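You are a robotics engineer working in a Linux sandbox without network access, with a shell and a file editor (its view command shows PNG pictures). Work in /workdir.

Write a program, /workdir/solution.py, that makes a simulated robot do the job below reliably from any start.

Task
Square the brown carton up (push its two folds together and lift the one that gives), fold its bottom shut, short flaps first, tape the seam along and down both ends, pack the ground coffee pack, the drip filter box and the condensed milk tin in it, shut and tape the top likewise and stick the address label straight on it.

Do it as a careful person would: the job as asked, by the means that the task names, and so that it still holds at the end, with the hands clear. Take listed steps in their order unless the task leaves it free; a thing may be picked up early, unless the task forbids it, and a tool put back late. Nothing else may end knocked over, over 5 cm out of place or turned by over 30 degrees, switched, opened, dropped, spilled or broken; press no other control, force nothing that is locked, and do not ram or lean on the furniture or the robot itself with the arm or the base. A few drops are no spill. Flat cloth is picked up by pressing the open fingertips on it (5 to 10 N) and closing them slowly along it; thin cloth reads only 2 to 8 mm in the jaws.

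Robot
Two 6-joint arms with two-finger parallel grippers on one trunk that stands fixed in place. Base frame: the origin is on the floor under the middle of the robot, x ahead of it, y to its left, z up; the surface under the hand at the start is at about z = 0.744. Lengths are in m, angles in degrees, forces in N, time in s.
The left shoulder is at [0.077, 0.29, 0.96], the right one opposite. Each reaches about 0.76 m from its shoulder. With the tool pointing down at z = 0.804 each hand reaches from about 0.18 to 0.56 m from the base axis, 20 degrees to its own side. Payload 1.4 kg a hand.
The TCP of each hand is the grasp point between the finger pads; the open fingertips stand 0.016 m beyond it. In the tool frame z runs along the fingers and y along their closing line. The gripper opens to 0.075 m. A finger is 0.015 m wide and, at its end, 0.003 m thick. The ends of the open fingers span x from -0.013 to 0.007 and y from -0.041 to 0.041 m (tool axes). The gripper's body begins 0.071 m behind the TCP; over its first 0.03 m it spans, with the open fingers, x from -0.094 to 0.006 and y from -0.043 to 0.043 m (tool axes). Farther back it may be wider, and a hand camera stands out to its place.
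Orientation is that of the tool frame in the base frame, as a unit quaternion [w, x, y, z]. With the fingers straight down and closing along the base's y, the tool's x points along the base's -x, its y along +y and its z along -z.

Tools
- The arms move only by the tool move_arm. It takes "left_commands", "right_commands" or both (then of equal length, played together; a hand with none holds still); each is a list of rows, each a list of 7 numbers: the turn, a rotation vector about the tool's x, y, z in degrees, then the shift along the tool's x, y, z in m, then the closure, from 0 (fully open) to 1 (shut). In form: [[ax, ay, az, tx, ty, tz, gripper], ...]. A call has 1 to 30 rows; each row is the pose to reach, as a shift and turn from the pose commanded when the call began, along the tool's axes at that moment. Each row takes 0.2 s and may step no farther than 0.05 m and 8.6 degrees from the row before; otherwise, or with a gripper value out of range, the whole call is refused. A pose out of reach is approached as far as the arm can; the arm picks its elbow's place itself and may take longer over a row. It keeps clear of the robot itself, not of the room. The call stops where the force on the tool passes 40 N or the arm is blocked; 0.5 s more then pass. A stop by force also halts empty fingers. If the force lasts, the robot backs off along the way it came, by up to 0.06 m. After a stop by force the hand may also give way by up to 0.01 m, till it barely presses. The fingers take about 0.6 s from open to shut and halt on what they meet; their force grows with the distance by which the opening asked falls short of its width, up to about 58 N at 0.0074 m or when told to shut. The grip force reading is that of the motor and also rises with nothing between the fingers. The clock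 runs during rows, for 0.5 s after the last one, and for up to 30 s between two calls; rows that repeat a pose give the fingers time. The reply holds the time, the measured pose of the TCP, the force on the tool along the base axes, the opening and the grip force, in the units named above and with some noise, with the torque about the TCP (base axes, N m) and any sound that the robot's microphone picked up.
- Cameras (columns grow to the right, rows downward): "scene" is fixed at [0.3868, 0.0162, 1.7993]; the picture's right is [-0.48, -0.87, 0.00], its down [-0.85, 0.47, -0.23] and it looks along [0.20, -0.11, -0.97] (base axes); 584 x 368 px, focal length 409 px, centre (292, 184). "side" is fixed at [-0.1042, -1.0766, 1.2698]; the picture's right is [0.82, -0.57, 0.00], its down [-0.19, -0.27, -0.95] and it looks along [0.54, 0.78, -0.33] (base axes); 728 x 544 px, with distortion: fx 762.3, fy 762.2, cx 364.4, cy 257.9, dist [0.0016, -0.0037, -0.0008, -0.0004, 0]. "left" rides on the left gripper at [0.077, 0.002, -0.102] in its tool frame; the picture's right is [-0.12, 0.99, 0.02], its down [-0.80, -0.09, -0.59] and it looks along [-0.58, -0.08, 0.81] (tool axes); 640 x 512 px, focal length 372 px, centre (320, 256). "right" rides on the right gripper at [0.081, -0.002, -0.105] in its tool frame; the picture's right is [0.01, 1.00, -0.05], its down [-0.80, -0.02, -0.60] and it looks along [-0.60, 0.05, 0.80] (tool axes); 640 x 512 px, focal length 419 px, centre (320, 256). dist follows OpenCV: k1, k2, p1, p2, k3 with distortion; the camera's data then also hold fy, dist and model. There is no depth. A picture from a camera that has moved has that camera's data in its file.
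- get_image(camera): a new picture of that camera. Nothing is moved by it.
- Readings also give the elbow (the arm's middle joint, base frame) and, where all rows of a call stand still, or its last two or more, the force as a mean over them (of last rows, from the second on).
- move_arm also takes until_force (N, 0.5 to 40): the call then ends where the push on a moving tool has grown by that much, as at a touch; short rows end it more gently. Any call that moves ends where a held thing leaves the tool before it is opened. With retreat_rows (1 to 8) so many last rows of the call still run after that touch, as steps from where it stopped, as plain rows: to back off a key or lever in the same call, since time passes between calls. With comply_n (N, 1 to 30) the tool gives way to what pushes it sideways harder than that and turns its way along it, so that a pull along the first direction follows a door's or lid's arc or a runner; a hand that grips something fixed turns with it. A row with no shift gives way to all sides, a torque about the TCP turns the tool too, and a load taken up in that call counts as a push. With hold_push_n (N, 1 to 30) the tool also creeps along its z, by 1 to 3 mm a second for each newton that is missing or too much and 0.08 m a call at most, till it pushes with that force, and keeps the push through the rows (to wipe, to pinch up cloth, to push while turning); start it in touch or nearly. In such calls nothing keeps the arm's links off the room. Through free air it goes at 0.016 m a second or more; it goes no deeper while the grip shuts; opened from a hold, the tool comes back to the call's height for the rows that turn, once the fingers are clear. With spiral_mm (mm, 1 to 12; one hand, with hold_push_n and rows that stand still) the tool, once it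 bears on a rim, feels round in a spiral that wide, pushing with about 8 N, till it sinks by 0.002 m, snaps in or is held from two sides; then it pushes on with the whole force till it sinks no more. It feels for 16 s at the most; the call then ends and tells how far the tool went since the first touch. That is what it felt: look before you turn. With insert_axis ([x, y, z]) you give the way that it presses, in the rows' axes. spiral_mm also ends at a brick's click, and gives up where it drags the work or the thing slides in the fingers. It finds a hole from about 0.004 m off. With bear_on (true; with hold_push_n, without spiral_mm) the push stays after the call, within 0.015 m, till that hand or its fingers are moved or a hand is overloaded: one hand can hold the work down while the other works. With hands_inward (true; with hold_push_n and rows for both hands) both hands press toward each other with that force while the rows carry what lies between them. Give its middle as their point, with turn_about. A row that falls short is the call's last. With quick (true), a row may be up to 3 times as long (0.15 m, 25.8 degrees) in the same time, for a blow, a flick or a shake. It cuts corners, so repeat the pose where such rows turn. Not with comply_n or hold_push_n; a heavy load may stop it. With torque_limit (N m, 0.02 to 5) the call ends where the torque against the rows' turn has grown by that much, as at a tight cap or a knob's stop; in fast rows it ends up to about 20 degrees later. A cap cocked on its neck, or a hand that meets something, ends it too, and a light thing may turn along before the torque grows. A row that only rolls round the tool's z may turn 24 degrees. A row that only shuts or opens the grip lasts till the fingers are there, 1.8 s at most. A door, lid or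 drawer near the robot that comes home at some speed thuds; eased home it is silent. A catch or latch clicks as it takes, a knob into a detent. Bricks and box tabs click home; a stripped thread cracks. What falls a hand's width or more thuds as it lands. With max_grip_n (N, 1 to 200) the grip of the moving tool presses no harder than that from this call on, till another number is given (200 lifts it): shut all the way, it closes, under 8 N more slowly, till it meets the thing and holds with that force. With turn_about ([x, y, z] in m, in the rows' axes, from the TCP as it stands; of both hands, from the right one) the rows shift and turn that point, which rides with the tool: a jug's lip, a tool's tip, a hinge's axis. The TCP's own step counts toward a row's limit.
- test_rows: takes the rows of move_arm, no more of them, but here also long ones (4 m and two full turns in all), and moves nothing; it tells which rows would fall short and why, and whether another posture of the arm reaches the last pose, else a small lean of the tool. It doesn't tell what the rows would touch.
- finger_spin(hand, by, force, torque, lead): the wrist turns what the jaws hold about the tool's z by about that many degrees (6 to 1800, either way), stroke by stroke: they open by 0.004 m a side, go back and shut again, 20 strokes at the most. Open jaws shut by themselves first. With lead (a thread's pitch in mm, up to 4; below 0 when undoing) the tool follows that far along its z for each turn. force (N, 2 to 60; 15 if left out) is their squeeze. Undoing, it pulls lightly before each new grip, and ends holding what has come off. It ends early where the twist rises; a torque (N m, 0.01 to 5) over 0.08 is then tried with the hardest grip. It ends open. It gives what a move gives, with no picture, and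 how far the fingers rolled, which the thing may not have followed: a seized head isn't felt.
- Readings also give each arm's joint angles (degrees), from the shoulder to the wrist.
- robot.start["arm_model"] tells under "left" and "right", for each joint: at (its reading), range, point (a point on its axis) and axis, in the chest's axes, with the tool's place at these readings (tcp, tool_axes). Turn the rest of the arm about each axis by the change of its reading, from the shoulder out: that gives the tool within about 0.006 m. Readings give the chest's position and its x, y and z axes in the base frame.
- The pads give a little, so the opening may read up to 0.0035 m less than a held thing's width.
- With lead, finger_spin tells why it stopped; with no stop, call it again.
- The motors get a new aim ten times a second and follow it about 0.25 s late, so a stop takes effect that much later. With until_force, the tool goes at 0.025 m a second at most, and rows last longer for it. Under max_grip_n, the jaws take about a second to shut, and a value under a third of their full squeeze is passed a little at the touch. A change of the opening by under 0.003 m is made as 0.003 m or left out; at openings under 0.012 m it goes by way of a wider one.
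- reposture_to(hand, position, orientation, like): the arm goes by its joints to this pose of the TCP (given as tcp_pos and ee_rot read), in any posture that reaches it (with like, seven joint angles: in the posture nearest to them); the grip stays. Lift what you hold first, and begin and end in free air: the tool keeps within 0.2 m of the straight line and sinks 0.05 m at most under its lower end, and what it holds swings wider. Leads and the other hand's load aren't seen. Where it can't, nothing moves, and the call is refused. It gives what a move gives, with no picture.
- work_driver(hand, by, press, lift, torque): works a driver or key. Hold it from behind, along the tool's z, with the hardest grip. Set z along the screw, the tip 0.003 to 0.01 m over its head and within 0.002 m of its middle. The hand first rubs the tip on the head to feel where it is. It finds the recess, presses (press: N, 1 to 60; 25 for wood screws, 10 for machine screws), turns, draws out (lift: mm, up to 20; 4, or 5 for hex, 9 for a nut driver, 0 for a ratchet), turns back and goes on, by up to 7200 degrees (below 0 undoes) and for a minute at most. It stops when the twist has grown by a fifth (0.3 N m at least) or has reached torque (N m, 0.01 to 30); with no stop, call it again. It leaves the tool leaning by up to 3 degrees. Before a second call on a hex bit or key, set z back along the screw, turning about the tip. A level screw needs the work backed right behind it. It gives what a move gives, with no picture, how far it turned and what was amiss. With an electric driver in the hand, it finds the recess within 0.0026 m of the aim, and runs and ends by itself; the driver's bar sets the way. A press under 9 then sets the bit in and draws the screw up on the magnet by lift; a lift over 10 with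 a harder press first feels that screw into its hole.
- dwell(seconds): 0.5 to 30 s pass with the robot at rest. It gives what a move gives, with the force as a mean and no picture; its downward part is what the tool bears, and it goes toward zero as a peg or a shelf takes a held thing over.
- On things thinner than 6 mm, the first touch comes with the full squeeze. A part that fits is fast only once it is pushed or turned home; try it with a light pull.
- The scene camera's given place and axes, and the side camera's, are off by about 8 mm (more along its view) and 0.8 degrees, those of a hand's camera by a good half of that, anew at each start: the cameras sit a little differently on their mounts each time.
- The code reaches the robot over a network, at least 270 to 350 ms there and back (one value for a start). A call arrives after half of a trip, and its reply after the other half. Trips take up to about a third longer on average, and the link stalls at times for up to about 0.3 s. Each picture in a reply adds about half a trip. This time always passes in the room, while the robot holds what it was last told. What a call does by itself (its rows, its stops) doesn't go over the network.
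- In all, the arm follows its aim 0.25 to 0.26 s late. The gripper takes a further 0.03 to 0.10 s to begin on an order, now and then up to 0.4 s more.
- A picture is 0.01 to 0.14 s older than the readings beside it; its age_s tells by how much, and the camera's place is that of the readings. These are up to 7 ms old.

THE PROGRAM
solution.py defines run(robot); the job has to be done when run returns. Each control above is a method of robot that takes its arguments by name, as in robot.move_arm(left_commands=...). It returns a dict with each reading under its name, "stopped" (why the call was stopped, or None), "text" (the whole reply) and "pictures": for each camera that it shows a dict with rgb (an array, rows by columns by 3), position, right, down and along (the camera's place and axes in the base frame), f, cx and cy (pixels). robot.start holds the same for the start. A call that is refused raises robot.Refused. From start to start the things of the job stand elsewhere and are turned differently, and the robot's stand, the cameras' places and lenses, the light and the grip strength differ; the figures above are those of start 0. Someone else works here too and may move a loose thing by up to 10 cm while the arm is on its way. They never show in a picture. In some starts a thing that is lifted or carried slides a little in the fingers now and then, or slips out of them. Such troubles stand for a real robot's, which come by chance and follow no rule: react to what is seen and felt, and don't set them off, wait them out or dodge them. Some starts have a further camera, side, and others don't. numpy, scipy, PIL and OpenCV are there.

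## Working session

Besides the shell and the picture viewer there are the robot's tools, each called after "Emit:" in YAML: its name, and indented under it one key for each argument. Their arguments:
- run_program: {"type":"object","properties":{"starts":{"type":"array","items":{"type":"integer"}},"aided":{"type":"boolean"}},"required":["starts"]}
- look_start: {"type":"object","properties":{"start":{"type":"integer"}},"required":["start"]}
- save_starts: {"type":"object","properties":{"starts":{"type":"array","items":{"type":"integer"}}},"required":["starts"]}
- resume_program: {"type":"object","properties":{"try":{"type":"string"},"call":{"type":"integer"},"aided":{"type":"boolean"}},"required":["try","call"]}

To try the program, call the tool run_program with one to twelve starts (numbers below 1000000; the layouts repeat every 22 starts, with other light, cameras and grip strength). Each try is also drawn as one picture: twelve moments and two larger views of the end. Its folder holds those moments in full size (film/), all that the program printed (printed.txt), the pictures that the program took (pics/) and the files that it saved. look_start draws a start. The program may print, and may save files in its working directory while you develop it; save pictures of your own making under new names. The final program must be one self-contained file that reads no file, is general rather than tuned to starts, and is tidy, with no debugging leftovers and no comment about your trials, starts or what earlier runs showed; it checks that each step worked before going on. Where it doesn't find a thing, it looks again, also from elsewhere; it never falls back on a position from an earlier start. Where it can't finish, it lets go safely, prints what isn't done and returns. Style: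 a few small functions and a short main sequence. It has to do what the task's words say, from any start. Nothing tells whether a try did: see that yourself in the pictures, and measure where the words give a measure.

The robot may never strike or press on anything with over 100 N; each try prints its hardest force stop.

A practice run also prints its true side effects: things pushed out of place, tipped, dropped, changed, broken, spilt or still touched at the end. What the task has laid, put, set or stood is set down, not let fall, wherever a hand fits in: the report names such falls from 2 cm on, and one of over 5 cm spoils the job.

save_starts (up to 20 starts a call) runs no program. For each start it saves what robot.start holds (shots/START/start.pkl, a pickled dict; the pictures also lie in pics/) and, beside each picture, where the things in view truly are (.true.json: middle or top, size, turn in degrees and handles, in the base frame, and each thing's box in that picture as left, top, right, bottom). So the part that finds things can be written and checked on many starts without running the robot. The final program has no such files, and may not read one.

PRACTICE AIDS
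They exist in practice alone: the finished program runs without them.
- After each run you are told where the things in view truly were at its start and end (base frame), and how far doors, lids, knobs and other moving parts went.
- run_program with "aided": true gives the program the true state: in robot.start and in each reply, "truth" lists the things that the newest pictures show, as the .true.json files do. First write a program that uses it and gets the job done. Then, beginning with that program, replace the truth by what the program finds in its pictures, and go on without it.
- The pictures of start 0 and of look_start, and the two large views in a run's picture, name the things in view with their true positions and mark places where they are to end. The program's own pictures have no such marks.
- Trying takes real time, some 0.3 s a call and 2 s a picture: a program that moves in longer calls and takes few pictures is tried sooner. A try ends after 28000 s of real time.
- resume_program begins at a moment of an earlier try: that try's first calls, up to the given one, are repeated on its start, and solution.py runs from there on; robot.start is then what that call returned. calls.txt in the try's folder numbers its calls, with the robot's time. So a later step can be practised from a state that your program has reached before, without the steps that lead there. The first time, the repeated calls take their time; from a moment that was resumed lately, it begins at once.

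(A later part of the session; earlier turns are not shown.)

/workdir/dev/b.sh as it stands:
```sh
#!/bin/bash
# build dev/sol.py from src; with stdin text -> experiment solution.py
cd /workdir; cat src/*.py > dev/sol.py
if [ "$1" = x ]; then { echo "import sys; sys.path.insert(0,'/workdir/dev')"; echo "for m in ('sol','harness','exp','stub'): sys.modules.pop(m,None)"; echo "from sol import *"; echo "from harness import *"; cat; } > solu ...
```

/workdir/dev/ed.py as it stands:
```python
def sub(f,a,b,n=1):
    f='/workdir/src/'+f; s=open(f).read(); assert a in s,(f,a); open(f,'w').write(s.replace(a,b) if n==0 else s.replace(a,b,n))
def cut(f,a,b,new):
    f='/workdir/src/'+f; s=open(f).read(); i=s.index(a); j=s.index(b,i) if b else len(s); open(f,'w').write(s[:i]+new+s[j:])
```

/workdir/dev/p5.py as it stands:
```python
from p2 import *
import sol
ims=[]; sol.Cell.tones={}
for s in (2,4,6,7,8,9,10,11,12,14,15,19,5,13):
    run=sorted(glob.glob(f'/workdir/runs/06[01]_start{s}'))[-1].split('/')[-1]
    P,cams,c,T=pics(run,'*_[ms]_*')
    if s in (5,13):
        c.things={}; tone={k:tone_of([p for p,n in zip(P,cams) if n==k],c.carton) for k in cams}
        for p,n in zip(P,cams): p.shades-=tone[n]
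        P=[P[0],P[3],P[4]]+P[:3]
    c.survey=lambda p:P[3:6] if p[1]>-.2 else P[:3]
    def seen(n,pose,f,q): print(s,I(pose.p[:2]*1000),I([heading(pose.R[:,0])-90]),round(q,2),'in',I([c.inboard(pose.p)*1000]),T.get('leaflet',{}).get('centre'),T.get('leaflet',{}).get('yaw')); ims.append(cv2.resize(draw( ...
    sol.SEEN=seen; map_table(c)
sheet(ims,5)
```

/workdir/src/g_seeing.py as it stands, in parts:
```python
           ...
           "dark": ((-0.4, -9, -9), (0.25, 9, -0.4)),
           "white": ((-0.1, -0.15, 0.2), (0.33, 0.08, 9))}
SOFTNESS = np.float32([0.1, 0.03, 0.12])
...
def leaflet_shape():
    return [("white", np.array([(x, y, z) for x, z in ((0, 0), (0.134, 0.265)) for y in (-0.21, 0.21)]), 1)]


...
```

View /workdir/pics/m.png

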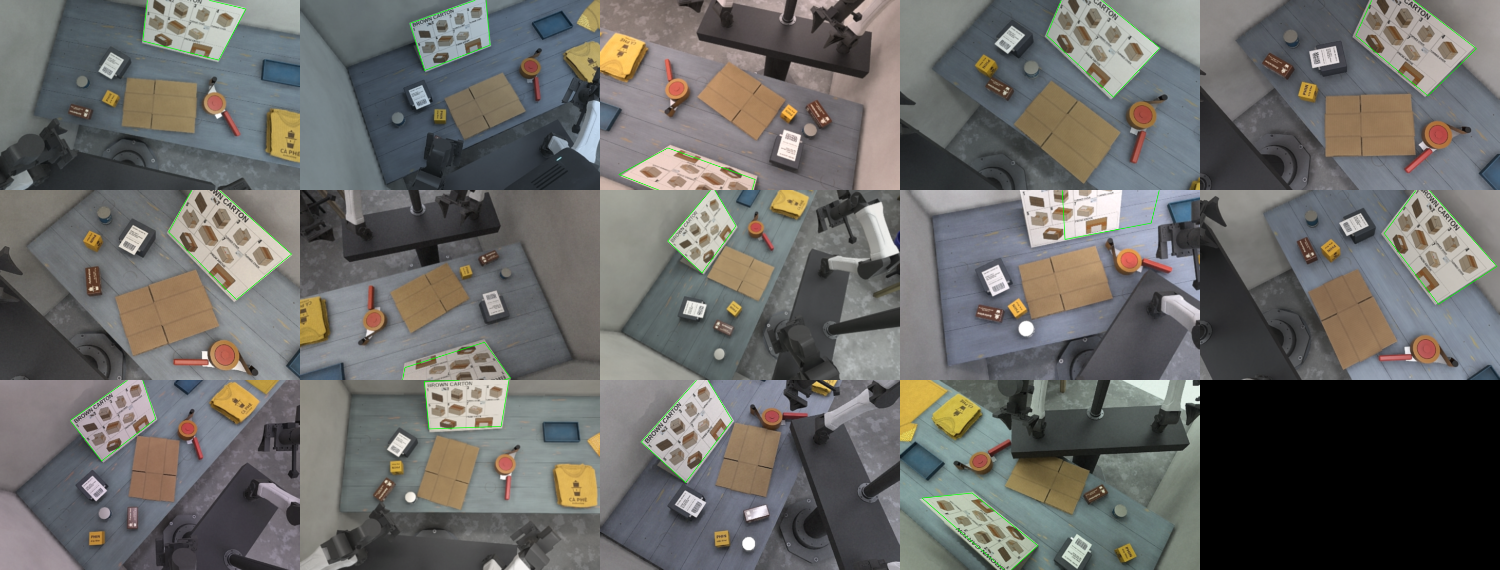

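```bash
cd /workdir/dev && python3 - <<'E'
from ed import *
sub('g_seeing.py','''return [("white", np.array([(x, y, z)''','''return [("paper", np.array([(x, y, z)''')
sub('g_seeing.py','''           "white": (''','''           "paper": ((0.05, -0.15, 0.05), (0.4, 0.1, 9)),
           "white": (''')
E
./b.sh; python3 p5.py | tr '\n' ';' | sed 's/None None//g'; cd ..; grep -E "g=[1-9] " runs/055_start3/log.txt | cut -c1-60 | head -5;  grep -E "g=[1-9]( |$)" runs/048_start3/log.txt runs/054_start3/log.txt runs/031_start3/log.txt| cut -c1-90 | head -12; cut -c1-200 runs/055_start3/log.txt | grep heard
```

```text
2 864,-178 -92 0.67 in 574 ;4 836,-196 -92 0.66 in 592 ;6 818,-172 -93 0.65 in 580 ;7 985,-181 -104 0.67 in 630 ;8 894,-149 -91 0.59 in 551 ;9 860,-199 -99 0.61 in 582 ;10 846,-1 -86 0.54 in 586 ;11 835,-307 -100 0.63 in 534 [0.813, -0.307, 0.865] -99.0;12 583,-483 -131 0.71 in 531 [0.577, -0.479, 0.87] -131.0;14 908,-221 -92 0.63 in 583 ;15 856,-181 -98 0.71 in 549 ;19 894,-129 -85 0.63 in 579 ;5 654,-482 -134 0.75 in 554 [0.644, -0.482, 0.88] -134.0;13 544,-547 -131 0.56 in 540 ;#406 l 359,-181,856 d=0,0,-4/1 F=0,-1,0 g=3 | r 433,-314,869
runs/048_start3/log.txt:#251 l 364,-135,911 d=2,0,14/3 F=-1,0,2 g=3
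runs/048_start3/log.txt:#252 l 471,-216,924 d=4,1,3/2 F=-5,7,-3 g=3
runs/048_start3/log.txt:#253 l 468,-215,898 d=0,2,-3/1 F=6,-8,2 g=3
runs/054_start3/log.txt:#390 l 491,-156,907 d=0,-1,0/1 F=-3,3,2 g=2
runs/054_start3/log.txt:#391 l 460,-163,897 d=4,4,4/7 F=3,-2,4 g=3
runs/054_start3/log.txt:#395 l 437,-172,857 d=-1,-1,-1/1 F=-1,3,4 g=2
runs/054_start3/log.txt:#400 l 351,-201,907 d=2,0,0/1 F=0,1,3 g=2
runs/054_start3/log.txt:#401 l 407,-184,858 d=4,0,0/1 F=-2,1,2 g=2
runs/031_start3/log.txt:#102 l 326,-25,912 d=1,-1,15/3 F=-1,-1,5 g=3
runs/031_start3/log.txt:#104 l 405,-31,1038 d=1,-1,3/1 F=-2,2,-3 g=3
runs/031_start3/log.txt:#106 l 480,-17,994 d=4,2,1/2 F=-4,4,-4 g=3
runs/031_start3/log.txt:#108 l 476,-18,975 d=0,1,1/1 F=3,-1,5 g=3
#424 r 473,-307,1060 d=4,-1,12/3 F=3,-1,-2 g=22 heard: rip, rip
#425 r 449,-273,1059 d=8,-2,15/4 F=2,0,-1 g=22 heard: rip, rip
#430 r 340,-108,1031 d=9,-5,21/6 F=1,0,2 g=22 heard: rip, rip, rip, rip
#431 r 288,-29,995 d=5,-11,10/7 F=-1,-2,2 g=22 heard: rip, rip
#437 r 237,52,970 d=2,0,7/1 F=1,1,-7 g=22 heard: snap
```

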